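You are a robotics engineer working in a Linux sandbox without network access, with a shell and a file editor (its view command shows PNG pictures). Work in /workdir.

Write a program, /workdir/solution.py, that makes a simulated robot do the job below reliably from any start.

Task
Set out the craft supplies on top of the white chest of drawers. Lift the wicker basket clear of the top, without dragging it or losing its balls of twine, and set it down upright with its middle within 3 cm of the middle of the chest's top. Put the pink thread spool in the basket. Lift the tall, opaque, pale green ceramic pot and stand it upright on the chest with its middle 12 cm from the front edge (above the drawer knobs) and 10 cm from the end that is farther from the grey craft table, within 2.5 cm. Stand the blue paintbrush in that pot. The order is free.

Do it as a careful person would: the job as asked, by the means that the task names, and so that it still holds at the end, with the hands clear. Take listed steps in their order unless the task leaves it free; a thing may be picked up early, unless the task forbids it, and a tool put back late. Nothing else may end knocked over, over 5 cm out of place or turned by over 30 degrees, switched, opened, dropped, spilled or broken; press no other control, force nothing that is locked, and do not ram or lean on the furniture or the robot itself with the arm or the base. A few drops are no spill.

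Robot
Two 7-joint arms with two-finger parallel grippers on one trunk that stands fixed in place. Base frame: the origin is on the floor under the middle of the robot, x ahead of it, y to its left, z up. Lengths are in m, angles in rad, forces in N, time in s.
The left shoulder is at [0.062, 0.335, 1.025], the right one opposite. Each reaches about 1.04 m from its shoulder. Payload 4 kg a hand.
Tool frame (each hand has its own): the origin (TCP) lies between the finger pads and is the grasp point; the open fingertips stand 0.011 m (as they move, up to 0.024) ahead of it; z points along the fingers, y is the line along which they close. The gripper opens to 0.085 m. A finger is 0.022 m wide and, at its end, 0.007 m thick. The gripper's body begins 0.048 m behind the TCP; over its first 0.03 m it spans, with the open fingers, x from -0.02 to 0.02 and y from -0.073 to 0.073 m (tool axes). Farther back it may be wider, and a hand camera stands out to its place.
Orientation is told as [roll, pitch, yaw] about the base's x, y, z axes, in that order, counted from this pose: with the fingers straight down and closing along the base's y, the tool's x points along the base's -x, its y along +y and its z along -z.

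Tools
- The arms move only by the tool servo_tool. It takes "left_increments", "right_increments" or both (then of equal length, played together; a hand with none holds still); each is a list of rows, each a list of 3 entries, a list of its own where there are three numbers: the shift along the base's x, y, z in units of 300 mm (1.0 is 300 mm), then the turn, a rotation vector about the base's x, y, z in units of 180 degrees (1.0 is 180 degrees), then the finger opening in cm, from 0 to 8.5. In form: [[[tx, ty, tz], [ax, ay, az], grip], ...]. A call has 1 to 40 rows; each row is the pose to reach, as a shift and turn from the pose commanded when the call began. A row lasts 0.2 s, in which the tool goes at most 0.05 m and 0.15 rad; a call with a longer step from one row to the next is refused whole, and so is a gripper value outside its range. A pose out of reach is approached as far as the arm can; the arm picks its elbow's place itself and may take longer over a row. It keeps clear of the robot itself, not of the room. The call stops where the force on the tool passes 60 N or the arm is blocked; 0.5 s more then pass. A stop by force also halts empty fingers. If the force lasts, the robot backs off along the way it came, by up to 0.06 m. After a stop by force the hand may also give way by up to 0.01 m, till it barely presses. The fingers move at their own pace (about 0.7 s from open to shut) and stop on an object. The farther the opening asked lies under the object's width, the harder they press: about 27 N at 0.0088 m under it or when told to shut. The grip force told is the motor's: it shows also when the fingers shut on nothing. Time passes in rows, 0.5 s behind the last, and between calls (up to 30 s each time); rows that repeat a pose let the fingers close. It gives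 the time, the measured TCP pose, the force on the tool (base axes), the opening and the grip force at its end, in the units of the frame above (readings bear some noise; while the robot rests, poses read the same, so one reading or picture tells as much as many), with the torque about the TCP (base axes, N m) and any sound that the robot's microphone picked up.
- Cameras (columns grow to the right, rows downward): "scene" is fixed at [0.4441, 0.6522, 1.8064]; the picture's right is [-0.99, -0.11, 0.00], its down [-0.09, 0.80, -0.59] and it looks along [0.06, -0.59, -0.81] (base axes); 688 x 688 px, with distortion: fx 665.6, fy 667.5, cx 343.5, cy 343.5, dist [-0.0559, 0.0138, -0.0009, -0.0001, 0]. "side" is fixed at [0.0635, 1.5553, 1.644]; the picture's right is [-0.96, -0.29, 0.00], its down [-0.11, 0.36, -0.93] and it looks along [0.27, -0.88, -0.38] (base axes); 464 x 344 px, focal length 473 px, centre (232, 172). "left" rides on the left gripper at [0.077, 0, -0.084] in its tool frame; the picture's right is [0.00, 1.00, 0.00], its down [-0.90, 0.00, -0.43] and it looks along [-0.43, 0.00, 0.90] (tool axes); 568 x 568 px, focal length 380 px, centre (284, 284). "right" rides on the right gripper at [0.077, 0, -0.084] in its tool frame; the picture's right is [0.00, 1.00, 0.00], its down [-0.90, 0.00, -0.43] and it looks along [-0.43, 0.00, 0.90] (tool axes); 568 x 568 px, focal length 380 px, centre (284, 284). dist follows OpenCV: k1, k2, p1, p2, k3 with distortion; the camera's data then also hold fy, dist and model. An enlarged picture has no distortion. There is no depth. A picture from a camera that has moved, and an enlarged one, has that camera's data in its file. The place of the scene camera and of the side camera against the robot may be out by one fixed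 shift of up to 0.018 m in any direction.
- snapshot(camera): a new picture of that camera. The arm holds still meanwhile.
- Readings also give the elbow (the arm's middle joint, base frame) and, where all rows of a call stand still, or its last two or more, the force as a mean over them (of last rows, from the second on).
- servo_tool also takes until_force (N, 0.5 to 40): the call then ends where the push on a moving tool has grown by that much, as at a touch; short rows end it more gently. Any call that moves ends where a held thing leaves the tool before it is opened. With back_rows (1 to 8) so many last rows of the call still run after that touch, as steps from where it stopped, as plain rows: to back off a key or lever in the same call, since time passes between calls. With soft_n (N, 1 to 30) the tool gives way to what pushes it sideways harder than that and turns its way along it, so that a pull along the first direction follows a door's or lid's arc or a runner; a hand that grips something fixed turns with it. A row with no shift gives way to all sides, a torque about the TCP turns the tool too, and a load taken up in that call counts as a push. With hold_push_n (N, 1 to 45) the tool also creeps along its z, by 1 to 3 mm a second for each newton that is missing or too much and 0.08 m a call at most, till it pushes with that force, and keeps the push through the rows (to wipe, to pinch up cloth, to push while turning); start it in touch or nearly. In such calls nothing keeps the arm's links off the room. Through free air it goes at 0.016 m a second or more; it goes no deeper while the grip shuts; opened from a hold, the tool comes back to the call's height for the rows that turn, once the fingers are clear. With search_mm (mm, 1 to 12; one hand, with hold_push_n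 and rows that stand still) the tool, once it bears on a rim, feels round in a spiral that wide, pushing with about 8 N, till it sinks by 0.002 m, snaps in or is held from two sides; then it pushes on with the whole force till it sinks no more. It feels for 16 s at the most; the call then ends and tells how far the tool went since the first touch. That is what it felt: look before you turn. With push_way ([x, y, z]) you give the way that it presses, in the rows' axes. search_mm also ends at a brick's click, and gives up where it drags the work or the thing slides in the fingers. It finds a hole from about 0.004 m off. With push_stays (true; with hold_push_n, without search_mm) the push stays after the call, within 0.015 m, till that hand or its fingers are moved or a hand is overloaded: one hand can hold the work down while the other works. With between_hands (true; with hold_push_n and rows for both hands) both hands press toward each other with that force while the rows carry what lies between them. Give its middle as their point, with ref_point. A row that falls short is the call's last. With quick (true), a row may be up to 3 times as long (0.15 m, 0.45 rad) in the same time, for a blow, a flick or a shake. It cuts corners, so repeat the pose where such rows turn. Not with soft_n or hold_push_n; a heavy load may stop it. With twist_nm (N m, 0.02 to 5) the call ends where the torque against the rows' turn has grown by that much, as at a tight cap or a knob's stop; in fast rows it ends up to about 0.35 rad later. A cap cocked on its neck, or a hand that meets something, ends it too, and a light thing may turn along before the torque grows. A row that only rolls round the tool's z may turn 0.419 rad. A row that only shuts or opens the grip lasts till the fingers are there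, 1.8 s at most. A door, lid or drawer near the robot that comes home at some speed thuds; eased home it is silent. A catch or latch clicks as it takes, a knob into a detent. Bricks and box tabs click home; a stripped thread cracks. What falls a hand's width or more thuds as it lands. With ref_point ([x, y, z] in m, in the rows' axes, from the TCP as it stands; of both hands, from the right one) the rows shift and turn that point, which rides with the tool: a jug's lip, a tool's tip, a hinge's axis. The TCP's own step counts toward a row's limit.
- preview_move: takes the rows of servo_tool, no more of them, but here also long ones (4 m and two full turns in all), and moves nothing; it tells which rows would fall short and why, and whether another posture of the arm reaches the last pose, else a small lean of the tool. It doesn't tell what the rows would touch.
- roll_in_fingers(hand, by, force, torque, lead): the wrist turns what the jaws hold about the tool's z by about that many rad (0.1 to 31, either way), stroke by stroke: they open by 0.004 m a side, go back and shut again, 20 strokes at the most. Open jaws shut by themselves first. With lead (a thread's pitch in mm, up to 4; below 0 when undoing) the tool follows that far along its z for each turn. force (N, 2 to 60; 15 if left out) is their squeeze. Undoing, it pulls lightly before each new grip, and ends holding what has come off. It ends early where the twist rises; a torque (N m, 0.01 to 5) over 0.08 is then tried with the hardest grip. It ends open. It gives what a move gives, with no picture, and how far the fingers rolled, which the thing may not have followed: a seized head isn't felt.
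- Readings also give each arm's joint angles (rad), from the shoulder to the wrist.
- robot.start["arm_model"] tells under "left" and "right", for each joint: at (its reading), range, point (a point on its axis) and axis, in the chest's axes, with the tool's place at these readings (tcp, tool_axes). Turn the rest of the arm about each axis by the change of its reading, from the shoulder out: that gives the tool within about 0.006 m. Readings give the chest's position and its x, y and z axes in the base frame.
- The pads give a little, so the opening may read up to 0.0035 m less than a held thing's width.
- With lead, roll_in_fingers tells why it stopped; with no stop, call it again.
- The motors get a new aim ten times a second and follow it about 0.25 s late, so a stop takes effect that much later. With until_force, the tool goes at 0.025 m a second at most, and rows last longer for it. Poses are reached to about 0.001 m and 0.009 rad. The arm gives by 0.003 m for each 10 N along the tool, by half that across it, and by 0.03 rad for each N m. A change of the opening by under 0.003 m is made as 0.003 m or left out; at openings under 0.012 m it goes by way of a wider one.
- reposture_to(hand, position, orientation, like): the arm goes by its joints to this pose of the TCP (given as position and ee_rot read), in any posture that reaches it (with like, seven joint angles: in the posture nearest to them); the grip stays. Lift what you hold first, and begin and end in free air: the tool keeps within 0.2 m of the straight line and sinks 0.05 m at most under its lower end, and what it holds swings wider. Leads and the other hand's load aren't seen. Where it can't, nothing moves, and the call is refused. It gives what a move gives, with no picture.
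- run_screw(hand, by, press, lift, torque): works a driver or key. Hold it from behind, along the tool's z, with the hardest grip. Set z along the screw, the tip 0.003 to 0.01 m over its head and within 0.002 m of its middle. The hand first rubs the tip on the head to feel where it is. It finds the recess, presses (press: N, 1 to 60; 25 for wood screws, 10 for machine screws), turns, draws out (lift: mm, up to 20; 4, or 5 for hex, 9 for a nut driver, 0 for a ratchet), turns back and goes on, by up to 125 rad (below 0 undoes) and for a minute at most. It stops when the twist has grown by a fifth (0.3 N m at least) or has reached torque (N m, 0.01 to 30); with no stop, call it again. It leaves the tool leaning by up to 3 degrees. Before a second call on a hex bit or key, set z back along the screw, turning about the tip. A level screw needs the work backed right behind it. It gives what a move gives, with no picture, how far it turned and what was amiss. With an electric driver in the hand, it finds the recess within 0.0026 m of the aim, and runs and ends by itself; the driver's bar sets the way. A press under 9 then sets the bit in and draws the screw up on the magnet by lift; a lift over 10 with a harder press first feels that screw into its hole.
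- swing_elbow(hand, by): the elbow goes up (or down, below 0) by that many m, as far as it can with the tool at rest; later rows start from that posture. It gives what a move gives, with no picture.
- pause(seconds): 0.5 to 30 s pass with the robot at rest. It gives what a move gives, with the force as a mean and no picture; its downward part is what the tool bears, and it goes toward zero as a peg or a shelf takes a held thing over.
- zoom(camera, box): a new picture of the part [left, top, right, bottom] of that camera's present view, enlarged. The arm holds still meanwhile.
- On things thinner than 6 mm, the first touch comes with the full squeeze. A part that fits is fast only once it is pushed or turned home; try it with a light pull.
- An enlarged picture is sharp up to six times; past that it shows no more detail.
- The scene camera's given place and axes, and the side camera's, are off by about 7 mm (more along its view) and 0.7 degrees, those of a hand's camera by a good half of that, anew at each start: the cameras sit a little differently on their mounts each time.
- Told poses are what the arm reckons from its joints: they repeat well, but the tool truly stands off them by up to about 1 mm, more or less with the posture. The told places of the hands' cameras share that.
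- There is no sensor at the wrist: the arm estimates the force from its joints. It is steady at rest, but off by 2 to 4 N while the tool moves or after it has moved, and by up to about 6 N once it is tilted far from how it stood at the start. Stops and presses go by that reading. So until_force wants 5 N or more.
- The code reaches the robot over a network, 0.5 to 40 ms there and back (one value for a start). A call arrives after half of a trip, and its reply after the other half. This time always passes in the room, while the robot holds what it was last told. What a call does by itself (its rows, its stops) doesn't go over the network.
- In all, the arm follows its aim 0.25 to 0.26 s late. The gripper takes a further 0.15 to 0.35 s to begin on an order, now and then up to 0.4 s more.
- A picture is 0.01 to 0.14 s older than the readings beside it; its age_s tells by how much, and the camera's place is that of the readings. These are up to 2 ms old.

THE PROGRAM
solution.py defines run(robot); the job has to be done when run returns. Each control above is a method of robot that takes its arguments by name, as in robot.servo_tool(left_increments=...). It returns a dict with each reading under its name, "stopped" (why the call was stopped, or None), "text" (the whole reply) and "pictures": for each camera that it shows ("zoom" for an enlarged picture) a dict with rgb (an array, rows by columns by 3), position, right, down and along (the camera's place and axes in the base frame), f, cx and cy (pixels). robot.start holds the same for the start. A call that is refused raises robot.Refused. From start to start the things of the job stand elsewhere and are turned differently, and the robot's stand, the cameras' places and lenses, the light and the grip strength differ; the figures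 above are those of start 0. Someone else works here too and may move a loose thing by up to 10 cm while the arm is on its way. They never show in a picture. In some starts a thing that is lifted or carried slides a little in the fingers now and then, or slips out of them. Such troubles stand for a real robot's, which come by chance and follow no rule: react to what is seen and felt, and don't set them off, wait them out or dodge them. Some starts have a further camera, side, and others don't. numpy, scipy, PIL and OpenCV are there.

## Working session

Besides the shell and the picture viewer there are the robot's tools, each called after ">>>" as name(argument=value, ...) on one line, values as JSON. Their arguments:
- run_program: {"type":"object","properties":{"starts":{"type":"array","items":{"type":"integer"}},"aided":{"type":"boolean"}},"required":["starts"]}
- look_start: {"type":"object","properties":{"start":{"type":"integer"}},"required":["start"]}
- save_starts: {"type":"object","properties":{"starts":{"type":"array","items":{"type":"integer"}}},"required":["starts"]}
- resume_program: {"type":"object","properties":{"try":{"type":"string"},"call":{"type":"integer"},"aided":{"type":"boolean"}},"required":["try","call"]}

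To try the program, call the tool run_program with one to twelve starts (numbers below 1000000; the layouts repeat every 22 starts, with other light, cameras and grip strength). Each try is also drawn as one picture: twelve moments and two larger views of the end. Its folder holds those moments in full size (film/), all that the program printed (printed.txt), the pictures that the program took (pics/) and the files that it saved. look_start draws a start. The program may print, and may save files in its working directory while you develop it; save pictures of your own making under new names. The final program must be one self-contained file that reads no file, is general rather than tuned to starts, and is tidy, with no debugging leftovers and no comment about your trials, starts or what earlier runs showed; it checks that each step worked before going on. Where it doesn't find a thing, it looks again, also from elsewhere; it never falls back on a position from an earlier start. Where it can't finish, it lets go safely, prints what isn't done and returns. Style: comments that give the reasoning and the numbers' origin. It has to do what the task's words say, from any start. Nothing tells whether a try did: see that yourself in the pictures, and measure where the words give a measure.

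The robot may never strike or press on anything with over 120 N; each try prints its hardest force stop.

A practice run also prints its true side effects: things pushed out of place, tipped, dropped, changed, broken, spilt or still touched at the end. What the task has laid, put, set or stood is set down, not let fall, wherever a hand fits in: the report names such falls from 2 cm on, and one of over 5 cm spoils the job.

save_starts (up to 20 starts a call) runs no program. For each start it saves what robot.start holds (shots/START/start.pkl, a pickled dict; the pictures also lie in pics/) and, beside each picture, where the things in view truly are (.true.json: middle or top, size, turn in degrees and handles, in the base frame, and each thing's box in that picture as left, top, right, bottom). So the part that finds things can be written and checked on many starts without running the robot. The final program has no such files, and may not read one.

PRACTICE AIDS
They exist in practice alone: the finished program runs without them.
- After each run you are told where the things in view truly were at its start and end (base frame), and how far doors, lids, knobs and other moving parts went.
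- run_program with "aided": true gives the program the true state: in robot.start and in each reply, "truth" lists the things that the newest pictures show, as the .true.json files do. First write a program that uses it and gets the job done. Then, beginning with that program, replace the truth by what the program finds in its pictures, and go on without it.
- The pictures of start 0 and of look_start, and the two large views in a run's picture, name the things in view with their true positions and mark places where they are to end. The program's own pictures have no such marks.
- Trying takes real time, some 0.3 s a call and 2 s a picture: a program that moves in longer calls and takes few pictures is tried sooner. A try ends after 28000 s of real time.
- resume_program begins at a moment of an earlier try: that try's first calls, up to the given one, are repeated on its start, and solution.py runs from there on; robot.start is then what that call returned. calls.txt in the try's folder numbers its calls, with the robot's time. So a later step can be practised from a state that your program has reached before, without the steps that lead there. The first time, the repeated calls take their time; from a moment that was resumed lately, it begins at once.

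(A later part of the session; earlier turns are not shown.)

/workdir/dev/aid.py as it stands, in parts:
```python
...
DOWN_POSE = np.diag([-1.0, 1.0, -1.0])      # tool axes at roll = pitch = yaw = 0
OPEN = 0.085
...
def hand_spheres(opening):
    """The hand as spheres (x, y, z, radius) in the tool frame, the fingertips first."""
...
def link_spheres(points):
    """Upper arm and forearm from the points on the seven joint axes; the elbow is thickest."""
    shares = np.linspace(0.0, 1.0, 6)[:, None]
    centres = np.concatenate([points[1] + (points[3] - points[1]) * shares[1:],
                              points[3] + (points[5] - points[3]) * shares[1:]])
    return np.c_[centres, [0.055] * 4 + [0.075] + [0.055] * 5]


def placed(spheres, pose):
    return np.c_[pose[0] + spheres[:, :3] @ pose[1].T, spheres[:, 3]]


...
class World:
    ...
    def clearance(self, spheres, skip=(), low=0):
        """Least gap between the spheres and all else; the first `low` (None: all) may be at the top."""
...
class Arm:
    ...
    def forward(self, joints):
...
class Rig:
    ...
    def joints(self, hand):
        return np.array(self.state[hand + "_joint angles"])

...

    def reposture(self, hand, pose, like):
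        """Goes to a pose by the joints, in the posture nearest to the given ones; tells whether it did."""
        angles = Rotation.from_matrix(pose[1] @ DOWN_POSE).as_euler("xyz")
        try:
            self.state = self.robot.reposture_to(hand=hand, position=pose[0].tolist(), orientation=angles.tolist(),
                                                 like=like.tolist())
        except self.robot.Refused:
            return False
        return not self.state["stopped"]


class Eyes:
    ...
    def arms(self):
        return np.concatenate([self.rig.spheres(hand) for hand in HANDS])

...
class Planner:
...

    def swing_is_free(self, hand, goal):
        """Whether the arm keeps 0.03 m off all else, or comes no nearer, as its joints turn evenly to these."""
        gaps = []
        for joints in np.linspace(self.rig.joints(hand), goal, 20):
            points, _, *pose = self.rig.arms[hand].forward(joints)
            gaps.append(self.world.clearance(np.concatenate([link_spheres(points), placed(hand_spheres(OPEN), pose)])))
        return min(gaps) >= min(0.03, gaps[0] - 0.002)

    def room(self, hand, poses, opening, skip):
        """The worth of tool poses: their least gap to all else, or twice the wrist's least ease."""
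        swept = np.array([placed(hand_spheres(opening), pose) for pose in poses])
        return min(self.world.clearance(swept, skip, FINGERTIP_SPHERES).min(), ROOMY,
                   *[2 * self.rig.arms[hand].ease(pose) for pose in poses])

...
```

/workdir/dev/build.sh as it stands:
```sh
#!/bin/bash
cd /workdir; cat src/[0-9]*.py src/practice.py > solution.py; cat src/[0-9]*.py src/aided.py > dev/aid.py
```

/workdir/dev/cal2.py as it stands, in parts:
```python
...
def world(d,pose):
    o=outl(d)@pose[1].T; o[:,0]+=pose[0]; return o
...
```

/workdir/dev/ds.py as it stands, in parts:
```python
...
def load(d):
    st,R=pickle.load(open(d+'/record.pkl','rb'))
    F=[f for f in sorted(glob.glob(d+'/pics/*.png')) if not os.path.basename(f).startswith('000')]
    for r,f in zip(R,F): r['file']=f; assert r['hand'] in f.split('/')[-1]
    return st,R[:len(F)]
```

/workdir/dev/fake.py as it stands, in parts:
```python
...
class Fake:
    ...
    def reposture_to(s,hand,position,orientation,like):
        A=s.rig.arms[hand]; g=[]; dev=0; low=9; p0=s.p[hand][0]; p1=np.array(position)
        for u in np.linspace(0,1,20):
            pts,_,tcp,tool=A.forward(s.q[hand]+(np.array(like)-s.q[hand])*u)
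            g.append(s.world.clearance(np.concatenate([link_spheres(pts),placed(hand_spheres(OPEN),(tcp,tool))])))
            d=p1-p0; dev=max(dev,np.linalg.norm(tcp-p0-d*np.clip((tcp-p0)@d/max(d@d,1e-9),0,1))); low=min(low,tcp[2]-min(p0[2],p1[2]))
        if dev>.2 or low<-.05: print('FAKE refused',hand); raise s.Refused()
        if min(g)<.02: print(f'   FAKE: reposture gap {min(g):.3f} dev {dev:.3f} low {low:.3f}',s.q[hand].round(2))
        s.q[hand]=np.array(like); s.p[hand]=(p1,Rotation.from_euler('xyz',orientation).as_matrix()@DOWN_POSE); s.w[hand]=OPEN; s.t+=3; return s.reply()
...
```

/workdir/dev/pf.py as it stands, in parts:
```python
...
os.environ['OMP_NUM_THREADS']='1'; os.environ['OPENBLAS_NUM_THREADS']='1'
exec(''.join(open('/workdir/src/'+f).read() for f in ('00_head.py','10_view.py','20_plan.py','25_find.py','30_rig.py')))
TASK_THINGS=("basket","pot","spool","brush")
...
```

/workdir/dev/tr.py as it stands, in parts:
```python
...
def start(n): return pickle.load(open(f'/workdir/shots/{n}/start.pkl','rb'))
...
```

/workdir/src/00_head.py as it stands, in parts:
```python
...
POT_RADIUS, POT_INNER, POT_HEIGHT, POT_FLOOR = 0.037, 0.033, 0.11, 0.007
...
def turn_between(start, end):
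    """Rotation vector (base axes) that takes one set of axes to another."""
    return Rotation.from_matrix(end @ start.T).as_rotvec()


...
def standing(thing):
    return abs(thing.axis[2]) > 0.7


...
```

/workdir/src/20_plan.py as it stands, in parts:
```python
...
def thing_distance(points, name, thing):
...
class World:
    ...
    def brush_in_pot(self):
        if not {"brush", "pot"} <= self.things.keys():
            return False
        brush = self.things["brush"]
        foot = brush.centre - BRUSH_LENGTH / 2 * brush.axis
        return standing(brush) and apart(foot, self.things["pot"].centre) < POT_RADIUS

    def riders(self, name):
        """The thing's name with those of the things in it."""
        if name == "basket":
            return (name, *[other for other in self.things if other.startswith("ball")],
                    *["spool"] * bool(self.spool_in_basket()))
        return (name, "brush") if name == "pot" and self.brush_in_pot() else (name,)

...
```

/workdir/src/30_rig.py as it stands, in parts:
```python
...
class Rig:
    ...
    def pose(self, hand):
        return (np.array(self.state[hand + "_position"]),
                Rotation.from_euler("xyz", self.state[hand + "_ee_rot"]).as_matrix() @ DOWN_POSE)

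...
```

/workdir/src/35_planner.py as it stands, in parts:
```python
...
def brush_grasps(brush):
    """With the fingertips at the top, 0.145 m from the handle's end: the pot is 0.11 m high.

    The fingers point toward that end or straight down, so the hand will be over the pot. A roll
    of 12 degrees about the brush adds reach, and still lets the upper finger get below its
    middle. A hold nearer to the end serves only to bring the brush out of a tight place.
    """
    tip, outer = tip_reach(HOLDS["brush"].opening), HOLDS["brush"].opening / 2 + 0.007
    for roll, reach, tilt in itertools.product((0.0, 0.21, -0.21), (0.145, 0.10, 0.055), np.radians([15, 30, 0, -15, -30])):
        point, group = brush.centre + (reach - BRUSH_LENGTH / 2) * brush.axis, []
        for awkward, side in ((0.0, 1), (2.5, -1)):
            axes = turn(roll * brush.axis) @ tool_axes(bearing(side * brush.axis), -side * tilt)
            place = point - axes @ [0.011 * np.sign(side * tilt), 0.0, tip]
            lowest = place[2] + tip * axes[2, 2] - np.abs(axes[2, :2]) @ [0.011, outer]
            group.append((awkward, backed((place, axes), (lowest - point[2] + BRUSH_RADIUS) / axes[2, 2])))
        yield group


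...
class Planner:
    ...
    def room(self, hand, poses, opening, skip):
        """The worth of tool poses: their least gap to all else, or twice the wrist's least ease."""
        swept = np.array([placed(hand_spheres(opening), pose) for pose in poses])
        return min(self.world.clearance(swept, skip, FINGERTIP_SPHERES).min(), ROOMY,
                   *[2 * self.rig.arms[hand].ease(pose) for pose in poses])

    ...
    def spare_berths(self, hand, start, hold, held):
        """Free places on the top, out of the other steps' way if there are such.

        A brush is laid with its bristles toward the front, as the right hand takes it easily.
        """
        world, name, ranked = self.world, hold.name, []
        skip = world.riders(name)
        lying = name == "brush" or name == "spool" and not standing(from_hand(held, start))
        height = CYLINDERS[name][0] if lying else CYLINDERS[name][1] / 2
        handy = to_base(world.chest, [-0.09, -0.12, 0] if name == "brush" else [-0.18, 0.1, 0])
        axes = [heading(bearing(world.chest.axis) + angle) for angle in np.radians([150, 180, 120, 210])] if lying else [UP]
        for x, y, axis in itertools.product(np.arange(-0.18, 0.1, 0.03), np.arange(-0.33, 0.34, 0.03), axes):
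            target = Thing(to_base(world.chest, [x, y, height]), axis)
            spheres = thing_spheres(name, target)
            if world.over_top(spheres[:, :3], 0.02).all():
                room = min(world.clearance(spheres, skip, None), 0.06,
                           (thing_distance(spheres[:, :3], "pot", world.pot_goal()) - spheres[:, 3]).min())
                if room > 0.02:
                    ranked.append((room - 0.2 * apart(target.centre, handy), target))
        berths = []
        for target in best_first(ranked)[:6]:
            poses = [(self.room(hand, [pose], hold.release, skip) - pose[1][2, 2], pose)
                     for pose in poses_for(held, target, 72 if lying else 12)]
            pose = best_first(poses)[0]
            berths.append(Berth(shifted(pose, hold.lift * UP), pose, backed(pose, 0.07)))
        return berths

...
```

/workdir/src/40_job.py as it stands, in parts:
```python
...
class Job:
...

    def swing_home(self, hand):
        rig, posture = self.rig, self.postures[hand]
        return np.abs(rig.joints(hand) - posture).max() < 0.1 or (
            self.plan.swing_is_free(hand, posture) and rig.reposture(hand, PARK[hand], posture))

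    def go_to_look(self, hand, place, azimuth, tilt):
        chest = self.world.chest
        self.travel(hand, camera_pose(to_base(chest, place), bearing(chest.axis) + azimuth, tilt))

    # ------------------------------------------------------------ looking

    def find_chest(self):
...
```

```bash
cd /workdir; sed -n '/\[107.4\]/,/\[212.3\]/p' runs/015_start42/log.txt | grep -v "see#.* basket\|see#.* spool\|see#.* pot" | cut -c1-200; awk 'NR>=56 && NR<=100' runs/015_start42/calls.txt | cut -c1-160; ls runs/015_start42/pics | tr '\n' ' '; echo; grep -n -B3 -A6 "24[0-9]\.[0-9]" runs/015_start40/calls.txt | cut -c1-200 | head -30
```

```text
[107.4] grasp brush right [ 14.9048  -1.6874 -96.459 ] 0.024 pot_berths
   see#27 brush [ 0.5731 -0.182   0.865 ] [-0.12 -0.99  0.  ] 41/46 25/46 0.6s
   see#29 brush [ 0.5729 -0.182   0.865 ] [-0.12 -0.99  0.  ] 42/46 26/46 0.8s
[127.5] approach left brush 0.004901552152019907
   see#31 brush [ 0.5636 -0.2586  0.865 ] [-0.12 -0.99  0.  ] 22/26 8/22 0.8s
[128.2] SETBACK the brush has been moved None [ 0.063 -0.23   0.003  1.159 -0.084  1.566  0.115] [ 0.112  0.621  0.042  1.56  -0.342  0.937 -1.569]
   see#33 brush [ 0.5624 -0.2717  0.865 ] [-0.11 -0.99  0.  ] 7/16 16/46 25/46 0.9s
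[143.1] NOWAY no way to move the brush
[143.1] grasp brush right [ 14.9095  -1.6453 -96.2974] 0.024 spare_berths
   see#36 brush [ 0.5625 -0.271   0.865 ] [-0.12 -0.99  0.  ] 26/28 24/46 0.8s
   see#38 brush [ 0.5623 -0.2703  0.865 ] [-0.12 -0.99  0.  ] 25/26 19/35 0.8s
[168.0] approach left brush 0.004866466199232415
   see#40 brush [ 0.5619 -0.2724  0.865 ] [-0.12 -0.99  0.  ] 19/22 7/19 0.5s
[170.5] grip brush [(0.0, array([ 0.5704, -0.2079,  0.8909]))]
[170.5] SETBACK the right hand has no hold on the brush stopped in row 1 (right hand): the force on the tool passed its limit at 60 N (the readings are from after the stop); the commanded pose is now 
   see#42 brush [ 0.552  -0.2701  0.865 ] [-0.17 -0.99  0.  ] 7/16 17/46 27/46 1.0s
[184.5] grasp brush right [ 14.7885  -2.51   -99.6327] 0.024 pot_berths
   see#45 brush [ 0.5529 -0.2692  0.865 ] [-0.17 -0.98  0.  ] 40/46 26/46 0.8s
   see#47 brush [ 0.5528 -0.2683  0.865 ] [-0.17 -0.98  0.  ] 40/46 27/46 0.9s
[209.2] approach left brush 0.004583422841429801
   see#49 brush [ 0.5526 -0.2678  0.865 ] [-0.17 -0.98  0.  ] 38/46 18/41 0.8s
[212.3] grip brush [(0.0092, array([ 0.5492, -0.2942,  0.8867]))]
56 107.5 s snapshot
57 116.5 s servo_tool
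58 116.5 s snapshot
59 116.6 s snapshot
60 121.5 s servo_tool
61 121.5 s snapshot
62 121.5 s snapshot
63 127.5 s servo_tool
64 128.2 s servo_tool
65 128.2 s snapshot
66 128.2 s snapshot
67 133.8 s servo_tool
68 136.5 s servo_tool
69 143.1 s reposture_to
70 143.1 s snapshot
71 143.2 s snapshot
72 143.2 s snapshot
73 157.0 s servo_tool
74 157.0 s snapshot
75 157.0 s snapshot
76 162.0 s servo_tool
77 162.0 s snapshot
78 162.1 s snapshot
79 168.0 s servo_tool
80 168.8 s servo_tool
81 168.8 s snapshot
82 168.8 s snapshot
83 170.5 s servo_tool
84 172.2 s servo_tool
85 176.8 s servo_tool
86 178.7 s servo_tool
87 184.5 s reposture_to
88 184.6 s snapshot
89 184.6 s snapshot
90 184.7 s snapshot
91 198.2 s servo_tool
92 198.2 s snapshot
93 198.2 s snapshot
94 203.3 s servo_tool
95 203.4 s snapshot
96 203.4 s snapshot
97 209.2 s servo_tool
98 209.9 s servo_tool
99 209.9 s snapshot
100 210.0 s snapshot
000_left.json 000_left.png 000_right.json 000_right.png 000_scene.json 000_scene.png 000_side.json 000_side.png 005_left.json 005_left.png 006_right.json 006_right.png 008_left.json 008_left.png 009_right.json 009_right.png 010_scene.json 010_scene.png 013_left.json 013_left.png 014_scene.json 014_scene.png 016_left.json 016_left.png 017_scene.json 017_scene.png 019_left.json 019_left.png 021_scene.json 021_scene.png 026_left.json 026_left.png 027_scene.json 027_scene.png 037_left.json 037_left.png 038_right.json 038_right.png 039_scene.json 039_scene.png 042_left.json 042_left.png 043_scene.json 043_scene.png 045_left.json 045_left.png 046_scene.json 046_scene.png 049_left.json 049_left.png 050_scene.json 050_scene.png 055_left.json 055_left.png 056_scene.json 056_scene.png 066_left.json 066_left.png 067_right.json 067_right.png 068_scene.json 068_scene.png 071_right.json 071_right.png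 072_scene.json 072_scene.png 074_right.json 074_right.png 075_scene.json 075_scene.png 079_right.json 079_right.png 080_scene.json 080_scene.png 085_left.json 085_left.png 086_right.json 086_right.png 087_scene.json 087_scene.png 090_right.json 090_right.png 091_scene.json 091_scene.png 093_right.json 093_right.png 094_scene.json 094_scene.png 097_right.json 097_right.png 098_scene.json 098_scene.png 105_left.json 105_left.png 106_right.json 106_right.png 107_scene.json 107_scene.png 110_right.json 110_right.png 111_scene.json 111_scene.png 113_right.json 113_right.png 114_scene.json 114_scene.png 117_right.json 117_right.png 118_scene.json 118_scene.png 124_left.json 124_left.png 125_right.json 125_right.png 126_scene.json 126_scene.png 137_left.json 137_left.png 138_right.json 138_right.png 139_scene.json 139_scene.png 142_left.json 142_left.png 143_right.json 143_right.png 144_scene.json 144_scene.png 146_left.json 146_left.png 147_right.json 147_right.png 148_scene.json 148_scene.png 150_left.json 150_left.png 151_right.json 151_right.png 152_scene.json 152_scene.png 165_left.json 165_left.png 166_right.json 166_right.png 167_scene.json 167_scene.png 
109-109 235.9 s servo_tool
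110-110 237.4 s servo_tool
111-111 238.9 s servo_tool
112:112 243.6 s reposture_to
113:113 248.6 s servo_tool
114-114 256.7 s reposture_to
115-115 256.7 s snapshot
116-116 256.8 s snapshot
117-117 256.8 s snapshot
118-118 264.8 s servo_tool
119-119 269.0 s servo_tool
```

```bash
cd /workdir; python - <<'E'
import cv2,numpy as np
d='runs/015_start42/pics/'
im=[cv2.resize(cv2.imread(d+f),(600,600)) for f in ('093_right.png','097_right.png','098_scene.png','106_right.png','113_right.png','117_right.png')]
cv2.imwrite('dev/a.jpg',np.vstack([np.hstack(im[:3]),np.hstack(im[3:])]))
import pickle
st,R,c,cams=pickle.load(open('runs/015_start42/record2.pkl','rb'))
for i in (38,40,42,49):
    s=R[i]['state']; print(i,{k:v for k,v in s.items() if k.startswith('right') or k in('stopped','time')})
E
```

```text
38 {'stopped': None, 'time': 162.0, 'right_position': [0.5682, -0.2221, 0.9386], 'right_ee_rot': [0.002, -0.262, 1.45], 'right_wrist_force': [-1.1, 1.0, 1.0], 'right_moment': [-0.24, -0.04, 0.15], 'right_gripper_width': 0.024, 'right_grasp_force': 0.1, 'right_joint angles': [0.087, 0.553, 0.052, 1.499, -0.326, 1.072, -1.58], 'right_elbow': [0.2811, -0.3158, 1.383], "right joints allow a turn about the tool's z of": [1.745, -5.76]}
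40 {'stopped': None, 'time': 168.8, 'right_position': [0.5697, -0.208, 0.8868], 'right_ee_rot': [0.002, -0.262, 1.45], 'right_wrist_force': [-0.3, 0.3, 0.1], 'right_moment': [-0.04, 0.07, 0.13], 'right_gripper_width': 0.024, 'right_grasp_force': 0.1, 'right_joint angles': [0.108, 0.621, 0.042, 1.564, -0.351, 0.937, -1.56], 'right_elbow': [0.304, -0.309, 1.3668], "right joints allow a turn about the tool's z of": [1.92, -5.76]}
42 {'stopped': None, 'time': 184.5, 'right_position': [0.3996, -0.282, 1.3766], 'right_ee_rot': [-0.002, 0.648, -2.945], 'right_wrist_force': [0.5, -1.0, 1.3], 'right_moment': [0.01, 0.25, 0.0], 'right_gripper_width': 0.0852, 'right_grasp_force': 0.0, 'right_joint angles': [0.058, -0.227, -0.002, 1.154, -0.086, 1.573, 0.11], 'right_elbow': [-0.0342, -0.341, 1.435]}
49 {'stopped': None, 'time': 209.9, 'right_position': [0.5491, -0.2942, 0.8866], 'right_ee_rot': [0.002, -0.26, 1.395], 'right_wrist_force': [-0.6, 1.0, 0.3], 'right_moment': [-0.13, -0.04, 0.03], 'right_gripper_width': 0.0236, 'right_grasp_force': 0.0, 'right_joint angles': [-0.014, 0.572, 0.12, 1.658, -0.407, 0.937, -1.386], 'right_elbow': [0.289, -0.3389, 1.3778], "right joints allow a turn about the tool's z of": [2.094, -5.76]}
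```

View /workdir/dev/a.jpg

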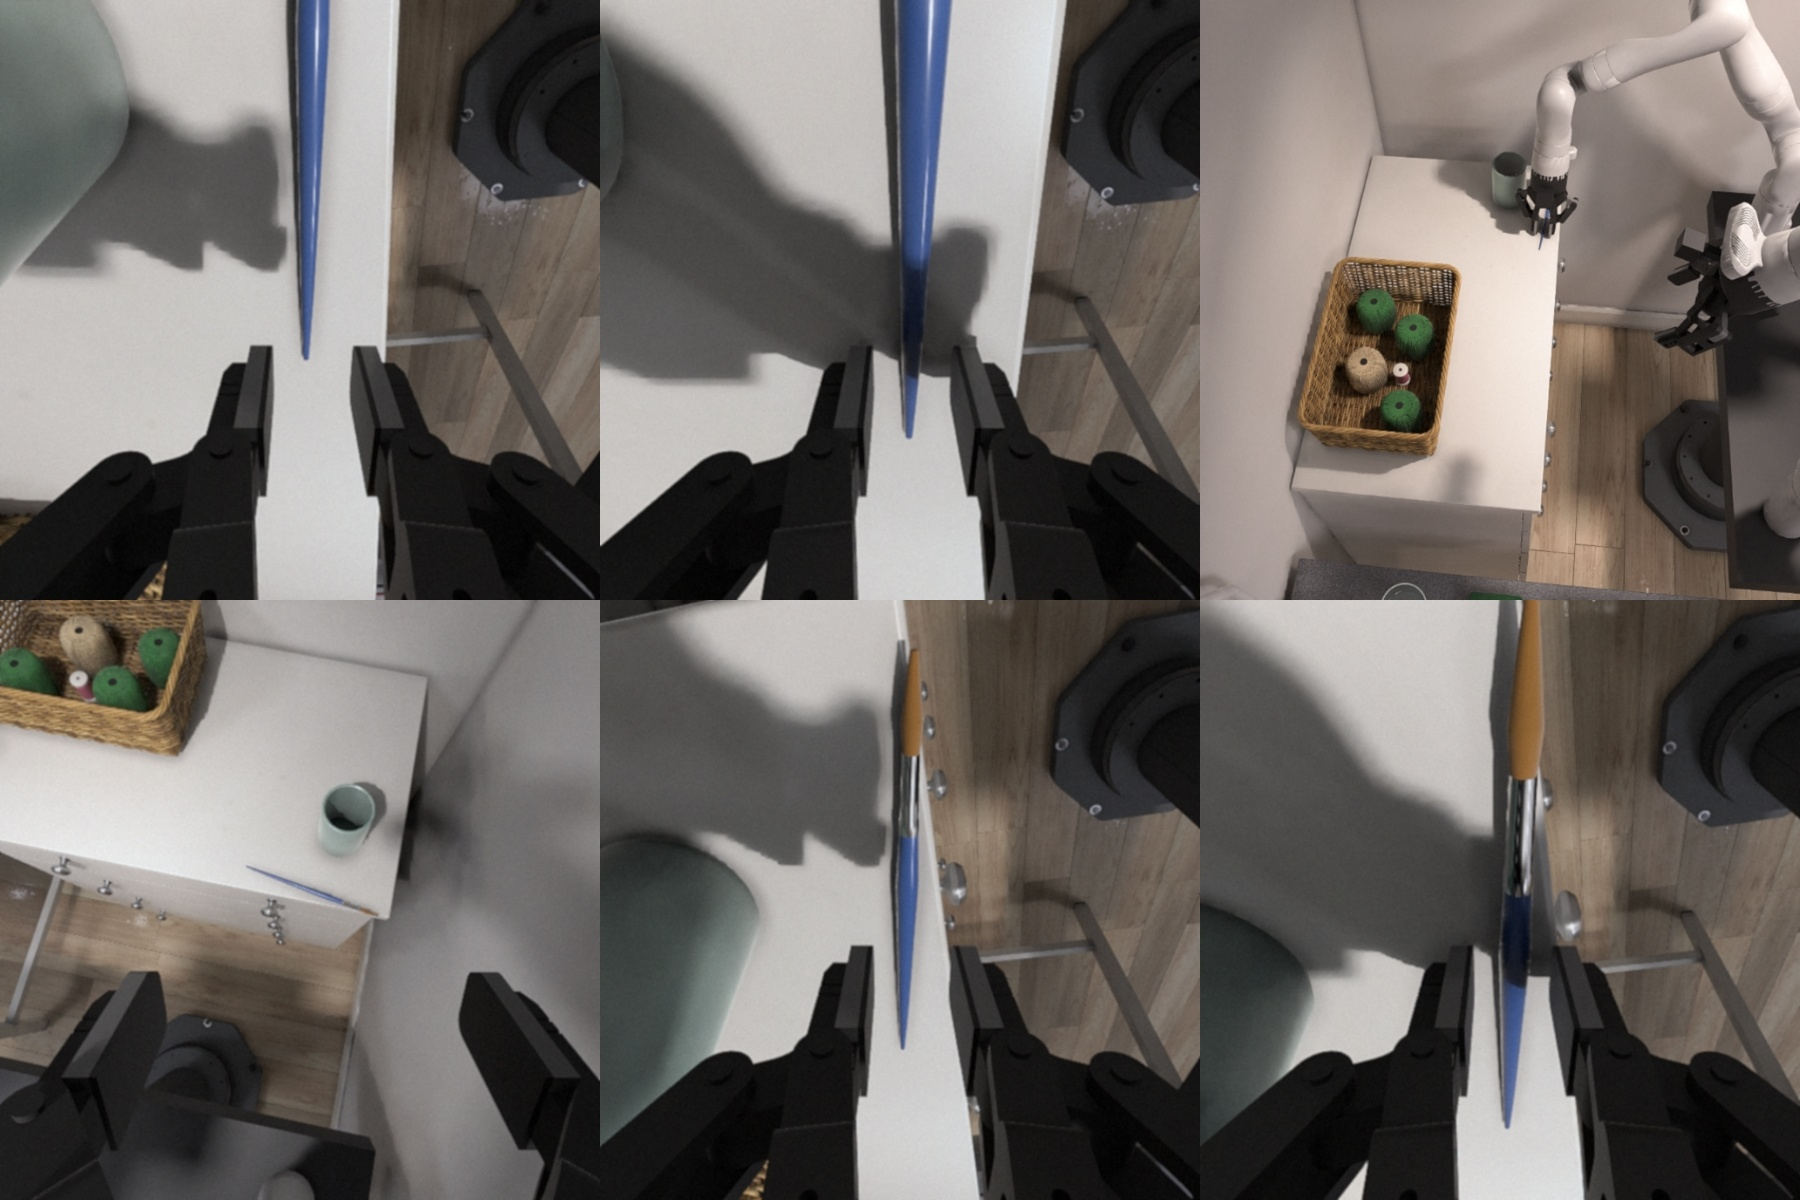

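```bash
cd /workdir; cat > dev/ed.py <<'E'
def sub(f,a,b):
    s=open(f).read(); assert s.count(a)==1,(f,a,s.count(a)); open(f,'w').write(s.replace(a,b))
def between(f,a,b,new):
    s=open(f).read(); i=s.index(a); j=s.index(b,i) if b else len(s); open(f,'w').write(s[:i]+new+s[j:])
H,V,W,F,R,E,P,J=['/workdir/src/'+f for f in ('00_head.py','10_view.py','20_plan.py','25_find.py','30_rig.py','32_eyes.py','35_planner.py','40_job.py')]
E
python - <<'X'
import sys; sys.path.insert(0,'dev')
from ed import *
between(W,'        brush = self.things["brush"]\n        foot','\n    def riders','''        brush = self.things["brush"]
        return standing(brush) and thing_distance(self.things["pot"].centre, "brush", brush) < POT_INNER
''')
sub(P,'(0.145, 0.10, 0.055)','(0.145, 0.11, 0.085)')
sub(P,'''A hold nearer to the end serves only to bring the brush out of a tight place.
''','''A hold nearer to the end serves only to bring the brush out of a tight place; within
    0.085 m of the end the handle is under 6 mm thick, too thin for the fingertips.
''')
sub(P,'''            poses = [(self.room(hand, [pose], hold.release, skip) - pose[1][2, 2], pose)
''','''            poses = [(self.room(hand, [pose], hold.release, skip) - pose[1][2, 2]
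                      - 0.005 * np.linalg.norm(turn_between(start[1], pose[1])), pose)
''')
X
dev/build.sh; time python dev/fake.py "range(22)" "[-3,1,2]" > dev/f1.txt; grep -v "undone=\[\] .*ba $" dev/f1.txt | cut -c1-330; grep -c "undone=\[\]" dev/f1.txt; grep SETB dev/f1.txt | grep "undone=\[\]" | cut -c1-250
```

```text
3 -3 ('brush', [0.025, -0.338], -52, 0.087) undone=['brush', 'basket'] t=116 cpu=11 sw=46 spl>ba 008 008 pol>go 02 02 brr>po 02 02 <SETBACK no free way for the right hand None > <SETBACK no free way for the right hand None > <SETBACK no free way for the right hand None > <SETBACK no free way for the right hand None > <SETBACK no
Setback: no free way for the right hand.
FAKE refused right
Setback: no free way for the right hand.
FAKE refused right
Setback: no free way for the right hand.
FAKE refused right
S
5 -3 ('brush', [0.064, 0.059], -173, 0.01) undone=['brush', 'basket'] t=79 cpu=4 sw=30 spl>ba 007 007 <NOWAY no way to move the brush> pol>go 02 02 <NOWAY no way to move the brush> <NOWAY no way to move the brush> <NOWAY this in the basket's way> 
10 -3 ('brush', [0.1, -0.13], -10, 0.019) undone=['brush', 'basket'] t=121 cpu=11 sw=52 spl>ba 008 008 pol>go 02 02 brr>po 012 012 <SETBACK no free way for the right hand None > <SETBACK no free way for the right hand None > <SETBACK no free way for the right hand None > <SETBACK no free way for the right hand None > <SETBACK no
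Setback: no free way for the right hand.
FAKE refused right
Setback: no free way for the right hand.
FAKE refused right
Setback: no free way for the right hand.
FAKE refused right
S
11 -3 ('brush', [0.05, -0.037], 1, 0.068) undone=['brush', 'basket'] t=117 cpu=8 sw=44 spl>ba 011 011 pol>go 02 02 brr>po 012 012 <SETBACK no free way for the right hand None > <SETBACK no free way for the right hand None > <SETBACK no free way for the right hand None > <SETBACK no free way for the right hand None > <SETBACK no 
Setback: no free way for the right hand.
FAKE refused right
Setback: no free way for the right hand.
FAKE refused right
Setback: no free way for the right hand.
FAKE refused right
S
17 -3 ('brush', [-0.004, -0.022], -38, 0.001) undone=['brush', 'basket'] t=82 cpu=6 sw=33 spl>ba 007 007 <NOWAY no way to move the brush> pol>go 02 02 <NOWAY no way to move the brush> <NOWAY no way to move the brush> <NOWAY this in the basket's way> 
18 -3 ('brush', [0.082, -0.28], 1, 0.035) undone=['brush', 'basket'] t=117 cpu=12 sw=53 spl>ba 007 007 pol>go 02 02 brr>po 02 02 <SETBACK no free way for the right hand None > <SETBACK no free way for the right hand None > <SETBACK no free way for the right hand None > <SETBACK no free way for the right hand None > <SETBACK no f
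Setback: no free way for the right hand.
FAKE refused right
Setback: no free way for the right hand.
FAKE refused right
Setback: no free way for the right hand.
FAKE refused right
S
60
2 -3 ('brush', [0.035, -0.319], 10, 0.085) undone=[] t=196 cpu=12 sw=30 spl>ba 011 011 pol>go 02 02 brr>po 02 02 <SETBACK the brush could not be put in its pl> brr>po 014 014 ba 
real	5m14.689s
user	10m12.375s
sys	0m1.106s
```

```bash
cd /workdir; python - <<'X'
import sys; sys.path.insert(0,'dev')
from ed import *
between(R,'    def reposture(',None,'''    def reposture(self, hand, joints):
        """Goes to a posture by the joints; tells whether it did."""
        _, _, place, axes = self.arms[hand].forward(joints)
        angles = Rotation.from_matrix(axes @ DOWN_POSE).as_euler("xyz")
        try:
            self.state = self.robot.reposture_to(hand=hand, position=place.tolist(), orientation=angles.tolist(),
                                                 like=joints.tolist())
        except self.robot.Refused:
            return False
        return not self.state["stopped"]
''')
between(P,'    def swing_is_free(','    def room(','''    def swing(self, hand, goal):
        """Postures between which the joints can turn evenly to the goal, or None.

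        All joints turn together, or the wrist's three last or first. The arm keeps 0.03 m off
        all else, or comes no nearer.
        """
        def gap(joints):
            points, _, *pose = self.rig.arms[hand].forward(joints)
            return self.world.clearance(np.concatenate([link_spheres(points), placed(hand_spheres(OPEN), pose)]))

        start = self.rig.joints(hand)
        for via in ([], [np.r_[goal[:4], start[4:]]], [np.r_[start[:4], goal[4:]]]):
            postures = [start, *via, goal]
            between = np.linspace(postures[:-1], postures[1:], 25).reshape(-1, 7)
            if min(map(gap, between)) >= min(0.03, gap(start) - 0.002):
                return postures
        return None

''')
between(J,'    def swing_home(','    def go_to_look','''    def swing_home(self, hand):
        """Tells whether the arm got there. A wide swing is refused as a whole, so it then goes in five parts."""
        rig, goal = self.rig, self.postures[hand]
        if np.abs(rig.joints(hand) - goal).max() < 0.1:
            return True
        postures = self.plan.swing(hand, goal)
        return postures is not None and all(
            rig.reposture(hand, end) or all(rig.reposture(hand, part) for part in np.linspace(start, end, 6)[1:])
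            for start, end in zip(postures, postures[1:]))

''')
X
dev/build.sh; sed -i "s/print('FAKE refused',hand); //" dev/fake.py; time python dev/fake.py "[3,10,11,18,2]" "[-3]" | cut -c1-300
```

```text
3 -3 ('brush', [0.025, -0.338], -52, 0.087) undone=[] t=166 cpu=7 sw=46 spl>ba 008 008 pol>go 02 02 brr>po 02 02 ba 
10 -3 ('brush', [0.1, -0.13], -10, 0.019) undone=[] t=172 cpu=8 sw=52 spl>ba 008 008 pol>go 02 02 brr>po 012 012 ba 
11 -3 ('brush', [0.05, -0.037], 1, 0.068) undone=[] t=168 cpu=4 sw=44 spl>ba 011 011 pol>go 02 02 brr>po 012 012 ba 
18 -3 ('brush', [0.082, -0.28], 1, 0.035) undone=[] t=166 cpu=9 sw=53 spl>ba 007 007 pol>go 02 02 brr>po 02 02 ba 
2 -3 ('brush', [0.035, -0.319], 10, 0.085) undone=[] t=196 cpu=13 sw=30 spl>ba 011 011 pol>go 02 02 brr>po 02 02 <SETBACK the brush could not be put in its pl> brr>po 014 014 ba 
real	0m25.879s
user	0m42.333s
sys	0m0.202s
```

>>> run_program(starts=[44,45,46,47,48,49,50,51,52,53,54,55])

```text
start 44: the program ran to its end; ended at 226 s after 112 calls; force stops 0; side effects: none; picture: runs/016_start44/film.png
truly, at the start (base frame, m): wicker basket middle [0.74, 0.16, 0.925], turned -90.0 degrees; chest of drawers top top [0.66, 0.0, 0.86], turned -90.0 degrees; thread spool middle [0.451, 0.062, 0.881], turned -105.0 degrees; brush pot middle [0.505, 0.273, 0.915], turned 48.0 degrees; art brush middle [0.562, -0.113, 0.865], turned -176.0 degrees
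truly, at the end (base frame, m): wicker basket middle [0.661, -0.003, 0.925], turned -90.0 degrees; chest of drawers top top [0.66, 0.0, 0.86], turned -90.0 degrees; thread spool middle [0.721, 0.111, 0.889], turned -60.0 degrees; brush pot middle [0.554, -0.3, 0.915], turned 4.0 degrees; art brush middle [0.567, -0.319, 0.964], turned -60.0 degrees
truly, parts that move: top chest drawer slides from 0 (shut) to 343 (open) mm: 0 at the start, 0 to 0 on the way, 0 at the end; second chest drawer slides from 0 (shut) to 343 (open) mm: 0 at the start, 0 to 0 on the way, 0 at the end; wide daylight lamp switch turns from -14 (shut) to 14 (open) degrees: 14 at the start, 14 to 14 on the way, 14 at the end

start 45: the program ran to its end; ended at 510 s after 248 calls; force stops 0; side effects: none; picture: runs/016_start45/film.png
truly, at the start (base frame, m): wicker basket middle [0.84, 0.265, 0.925], turned -90.0 degrees; chest of drawers top top [0.76, 0.0, 0.86], turned -90.0 degrees; thread spool middle [0.571, 0.131, 0.881], turned -180.0 degrees; brush pot middle [0.613, 0.299, 0.915], turned 92.0 degrees; art brush middle [0.599, -0.295, 0.865], turned -89.0 degrees
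truly, at the end (base frame, m): wicker basket middle [0.761, 0.0, 0.925], turned -90.0 degrees; chest of drawers top top [0.76, 0.0, 0.86], turned -90.0 degrees; thread spool middle [0.726, 0.016, 0.889], turned 136.0 degrees; brush pot middle [0.656, -0.299, 0.915], turned -28.0 degrees; art brush middle [0.67, -0.319, 0.963], turned -61.0 degrees
truly, parts that move: top chest drawer slides from 0 (shut) to 343 (open) mm: 0 at the start, 0 to 0 on the way, 0 at the end; second chest drawer slides from 0 (shut) to 343 (open) mm: 0 at the start, 0 to 0 on the way, 0 at the end; wide daylight lamp switch turns from -14 (shut) to 14 (open) degrees: 14 at the start, 14 to 14 on the way, 14 at the end
Setback: the pot could not be put in its place.
Setback: the pot could not be put in its place.

start 46: the program ran to its end; ended at 252 s after 124 calls; force stops 0; side effects: none; picture: runs/016_start46/film.png
truly, at the start (base frame, m): wicker basket middle [0.79, 0.261, 0.925], turned -90.0 degrees; chest of drawers top top [0.71, 0.0, 0.86], turned -90.0 degrees; thread spool middle [0.536, 0.156, 0.881], turned 57.0 degrees; brush pot middle [0.566, 0.264, 0.915], turned -176.0 degrees; art brush middle [0.56, -0.176, 0.865], turned 177.0 degrees
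truly, at the end (base frame, m): wicker basket middle [0.71, -0.002, 0.925], turned -90.0 degrees; chest of drawers top top [0.71, 0.0, 0.86], turned -90.0 degrees; thread spool middle [0.775, 0.114, 0.889], turned 42.0 degrees; brush pot middle [0.604, -0.302, 0.915], turned 139.0 degrees; art brush middle [0.617, -0.321, 0.963], turned -61.0 degrees
truly, parts that move: top chest drawer slides from 0 (shut) to 343 (open) mm: 0 at the start, 0 to 0 on the way, 0 at the end; second chest drawer slides from 0 (shut) to 343 (open) mm: 0 at the start, 0 to 0 on the way, 0 at the end; wide daylight lamp switch turns from -14 (shut) to 14 (open) degrees: 14 at the start, 14 to 14 on the way, 14 at the end
Setback: the spool has been moved.

start 47: the program ran to its end; ended at 249 s after 124 calls; force stops 0; side effects: none; picture: runs/016_start47/film.png
truly, at the start (base frame, m): wicker basket middle [0.79, 0.234, 0.925], turned -90.0 degrees; chest of drawers top top [0.71, 0.0, 0.86], turned -90.0 degrees; thread spool middle [0.561, 0.235, 0.881], turned 63.0 degrees; brush pot middle [0.551, 0.345, 0.915], turned -173.0 degrees; art brush middle [0.561, -0.146, 0.865], turned -31.0 degrees
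truly, at the end (base frame, m): wicker basket middle [0.71, 0.0, 0.925], turned -90.0 degrees; chest of drawers top top [0.71, 0.0, 0.86], turned -90.0 degrees; thread spool middle [0.763, 0.113, 0.889], turned 35.0 degrees; brush pot middle [0.606, -0.298, 0.915], turned 142.0 degrees; art brush middle [0.626, -0.31, 0.964], turned -28.0 degrees
truly, parts that move: top chest drawer slides from 0 (shut) to 343 (open) mm: 0 at the start, 0 to 0 on the way, 0 at the end; second chest drawer slides from 0 (shut) to 343 (open) mm: 0 at the start, 0 to 0 on the way, 0 at the end; wide daylight lamp switch turns from -14 (shut) to 14 (open) degrees: 14 at the start, 14 to 14 on the way, 14 at the end
Setback: the spool has been moved.

start 48: the program ran to its end; ended at 227 s after 113 calls; force stops 0; side effects: none; picture: runs/016_start48/film.png
truly, at the start (base frame, m): wicker basket middle [0.84, 0.242, 0.925], turned -90.0 degrees; chest of drawers top top [0.76, 0.0, 0.86], turned -90.0 degrees; thread spool middle [0.588, 0.217, 0.881], turned -68.0 degrees; brush pot middle [0.59, 0.329, 0.915], turned -125.0 degrees; art brush middle [0.648, -0.113, 0.865], turned -146.0 degrees
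truly, at the end (base frame, m): wicker basket middle [0.76, -0.003, 0.925], turned -90.0 degrees; chest of drawers top top [0.76, 0.0, 0.86], turned -90.0 degrees; thread spool middle [0.726, 0.014, 0.889], turned -127.0 degrees; brush pot middle [0.659, -0.302, 0.915], turned -174.0 degrees; art brush middle [0.67, -0.322, 0.964], turned -62.0 degrees
truly, parts that move: top chest drawer slides from 0 (shut) to 343 (open) mm: 0 at the start, 0 to 0 on the way, 0 at the end; second chest drawer slides from 0 (shut) to 343 (open) mm: 0 at the start, 0 to 0 on the way, 0 at the end; wide daylight lamp switch turns from -14 (shut) to 14 (open) degrees: 14 at the start, 14 to 14 on the way, 14 at the end

start 49: the program ran to its end; ended at 434 s after 202 calls; force stops 0; side effects: none; picture: runs/016_start49/film.png
truly, at the start (base frame, m): wicker basket middle [0.79, 0.251, 0.925], turned -90.0 degrees; chest of drawers top top [0.71, 0.0, 0.86], turned -90.0 degrees; thread spool middle [0.623, 0.24, 0.881], turned 170.0 degrees; brush pot middle [0.547, 0.306, 0.915], turned -3.0 degrees; art brush middle [0.526, -0.091, 0.865], turned 60.0 degrees
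truly, at the end (base frame, m): wicker basket middle [0.79, 0.251, 0.925], turned -90.0 degrees; chest of drawers top top [0.71, 0.0, 0.86], turned -90.0 degrees; thread spool middle [0.858, 0.367, 0.889], turned 163.0 degrees; brush pot middle [0.604, -0.303, 0.915], turned -33.0 degrees; art brush middle [0.627, -0.306, 0.963], turned -7.0 degrees
truly, parts that move: top chest drawer slides from 0 (shut) to 343 (open) mm: 0 at the start, 0 to 0 on the way, 0 at the end; second chest drawer slides from 0 (shut) to 343 (open) mm: 0 at the start, 0 to 0 on the way, 0 at the end; wide daylight lamp switch turns from -14 (shut) to 14 (open) degrees: 14 at the start, 14 to 14 on the way, 14 at the end
Setback: the brush has been moved.
Setback: the pot has been moved.
Setback: the pot has been moved.
Setback: the pot has been moved.
Setback: the pot has been moved.
Setback: the pot has been moved.
Setback: the pot has been moved.
Not done: the basket.

start 50: the program ran to its end; ended at 219 s after 114 calls; force stops 0; side effects: none; picture: runs/016_start50/film.png
truly, at the start (base frame, m): wicker basket middle [0.74, 0.172, 0.925], turned -90.0 degrees; chest of drawers top top [0.66, 0.0, 0.86], turned -90.0 degrees; thread spool middle [0.466, 0.059, 0.881], turned 175.0 degrees; brush pot middle [0.564, 0.288, 0.915], turned -1.0 degrees; art brush middle [0.644, -0.146, 0.865], turned -74.0 degrees; ball of twine middle [0.7, 0.272, 0.903], turned -90.0 degrees; ball of twine middle [0.7, 0.112, 0.903], turned -10.0 degrees
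truly, at the end (base frame, m): wicker basket middle [0.66, 0.003, 0.925], turned -90.0 degrees; chest of drawers top top [0.66, 0.0, 0.86], turned -90.0 degrees; thread spool middle [0.723, 0.121, 0.889], turned -147.0 degrees; brush pot middle [0.556, -0.3, 0.915], turned -31.0 degrees; art brush middle [0.568, -0.319, 0.963], turned -58.0 degrees
truly, parts that move: top chest drawer slides from 0 (shut) to 343 (open) mm: 0 at the start, 0 to 0 on the way, 0 at the end; second chest drawer slides from 0 (shut) to 343 (open) mm: 0 at the start, 0 to 0 on the way, 0 at the end; wide daylight lamp switch turns from -14 (shut) to 14 (open) degrees: 14 at the start, 14 to 14 on the way, 14 at the end
Setback: the left hand has no hold on the spool.

start 51: the program ran to its end; ended at 233 s after 112 calls; force stops 0; side effects: none; picture: runs/016_start51/film.png
truly, at the start (base frame, m): wicker basket middle [0.84, 0.16, 0.925], turned -90.0 degrees; chest of drawers top top [0.76, 0.0, 0.86], turned -90.0 degrees; thread spool middle [0.571, 0.005, 0.881], turned 68.0 degrees; brush pot middle [0.591, 0.294, 0.915], turned -19.0 degrees; art brush middle [0.603, -0.209, 0.865], turned 170.0 degrees
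truly, at the end (base frame, m): wicker basket middle [0.761, 0.0, 0.925], turned -90.0 degrees; chest of drawers top top [0.76, 0.0, 0.86], turned -90.0 degrees; thread spool middle [0.8, 0.121, 0.889], turned 97.0 degrees; brush pot middle [0.655, -0.3, 0.915], turned -64.0 degrees; art brush middle [0.666, -0.32, 0.963], turned -61.0 degrees
truly, parts that move: top chest drawer slides from 0 (shut) to 343 (open) mm: 0 at the start, 0 to 0 on the way, 0 at the end; second chest drawer slides from 0 (shut) to 343 (open) mm: 0 at the start, 0 to 0 on the way, 0 at the end; wide daylight lamp switch turns from -14 (shut) to 14 (open) degrees: 14 at the start, 14 to 14 on the way, 14 at the end

start 52: the program ran to its end; ended at 328 s after 151 calls; force stops 0; side effects: none; picture: runs/016_start52/film.png
truly, at the start (base frame, m): wicker basket middle [0.79, 0.171, 0.925], turned -90.0 degrees; chest of drawers top top [0.71, 0.0, 0.86], turned -90.0 degrees; thread spool middle [0.55, 0.082, 0.881], turned 82.0 degrees; brush pot middle [0.566, 0.313, 0.915], turned -127.0 degrees; art brush middle [0.553, -0.205, 0.865], turned -18.0 degrees
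truly, at the end (base frame, m): wicker basket middle [0.71, -0.002, 0.925], turned -90.0 degrees; chest of drawers top top [0.71, 0.0, 0.86], turned -90.0 degrees; thread spool middle [0.777, 0.118, 0.889], turned 126.0 degrees; brush pot middle [0.605, -0.298, 0.915], turned -172.0 degrees; art brush middle [0.63, -0.297, 0.963], turned 1.0 degrees
truly, parts that move: top chest drawer slides from 0 (shut) to 343 (open) mm: 0 at the start, 0 to 0 on the way, 0 at the end; second chest drawer slides from 0 (shut) to 343 (open) mm: 0 at the start, 0 to 0 on the way, 0 at the end; wide daylight lamp switch turns from -14 (shut) to 14 (open) degrees: 14 at the start, 14 to 14 on the way, 14 at the end
Setback: a hand met something on its way to the brush.

start 53: the program ran to its end; ended at 228 s after 112 calls; force stops 0; side effects: none; picture: runs/016_start53/film.png
truly, at the start (base frame, m): wicker basket middle [0.84, 0.263, 0.925], turned -90.0 degrees; chest of drawers top top [0.76, 0.0, 0.86], turned -90.0 degrees; thread spool middle [0.557, 0.206, 0.881], turned 67.0 degrees; brush pot middle [0.591, 0.306, 0.915], turned -167.0 degrees; art brush middle [0.602, 0.03, 0.865], turned -31.0 degrees
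truly, at the end (base frame, m): wicker basket middle [0.76, 0.0, 0.925], turned -90.0 degrees; chest of drawers top top [0.76, 0.0, 0.86], turned -90.0 degrees; thread spool middle [0.725, 0.013, 0.889], turned 19.0 degrees; brush pot middle [0.651, -0.301, 0.915], turned 141.0 degrees; art brush middle [0.67, -0.312, 0.964], turned -29.0 degrees
truly, parts that move: top chest drawer slides from 0 (shut) to 343 (open) mm: 0 at the start, 0 to 0 on the way, 0 at the end; second chest drawer slides from 0 (shut) to 343 (open) mm: 0 at the start, 0 to 0 on the way, 0 at the end; wide daylight lamp switch turns from -14 (shut) to 14 (open) degrees: 14 at the start, 14 to 14 on the way, 14 at the end

start 54: the program ran to its end; ended at 278 s after 132 calls; force stops 0; side effects: none; picture: runs/016_start54/film.png
truly, at the start (base frame, m): wicker basket middle [0.79, 0.24, 0.925], turned -90.0 degrees; chest of drawers top top [0.71, 0.0, 0.86], turned -90.0 degrees; thread spool middle [0.531, 0.0, 0.881], turned -162.0 degrees; brush pot middle [0.595, 0.361, 0.915], turned -180.0 degrees; art brush middle [0.553, -0.172, 0.865], turned 165.0 degrees
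truly, at the end (base frame, m): wicker basket middle [0.71, -0.004, 0.925], turned -90.0 degrees; chest of drawers top top [0.71, 0.0, 0.86], turned -90.0 degrees; thread spool middle [0.762, 0.112, 0.889], turned -103.0 degrees; brush pot middle [0.606, -0.302, 0.915], turned 135.0 degrees; art brush middle [0.618, -0.322, 0.964], turned -61.0 degrees
truly, parts that move: top chest drawer slides from 0 (shut) to 343 (open) mm: 0 at the start, 0 to 0 on the way, 0 at the end; second chest drawer slides from 0 (shut) to 343 (open) mm: 0 at the start, 0 to 0 on the way, 0 at the end; wide daylight lamp switch turns from -14 (shut) to 14 (open) degrees: 14 at the start, 14 to 14 on the way, 14 at the end
Setback: the pot has been moved.

start 55: the program ran to its end; ended at 243 s after 125 calls; force stops 0; side effects: none; picture: runs/016_start55/film.png
truly, at the start (base frame, m): wicker basket middle [0.79, 0.265, 0.925], turned -90.0 degrees; chest of drawers top top [0.71, 0.0, 0.86], turned -90.0 degrees; thread spool middle [0.497, 0.234, 0.881], turned -176.0 degrees; brush pot middle [0.585, 0.336, 0.915], turned 133.0 degrees; art brush middle [0.575, -0.128, 0.865], turned -46.0 degrees
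truly, at the end (base frame, m): wicker basket middle [0.709, -0.002, 0.925], turned -90.0 degrees; chest of drawers top top [0.71, 0.0, 0.86], turned -90.0 degrees; thread spool middle [0.764, 0.108, 0.889], turned -129.0 degrees; brush pot middle [0.604, -0.303, 0.915], turned 89.0 degrees; art brush middle [0.616, -0.323, 0.963], turned -60.0 degrees
truly, parts that move: top chest drawer slides from 0 (shut) to 343 (open) mm: 0 at the start, 0 to 0 on the way, 0 at the end; second chest drawer slides from 0 (shut) to 343 (open) mm: 0 at the start, 0 to 0 on the way, 0 at the end; wide daylight lamp switch turns from -14 (shut) to 14 (open) degrees: 14 at the start, 14 to 14 on the way, 14 at the end
Setback: the pot has been moved.
```

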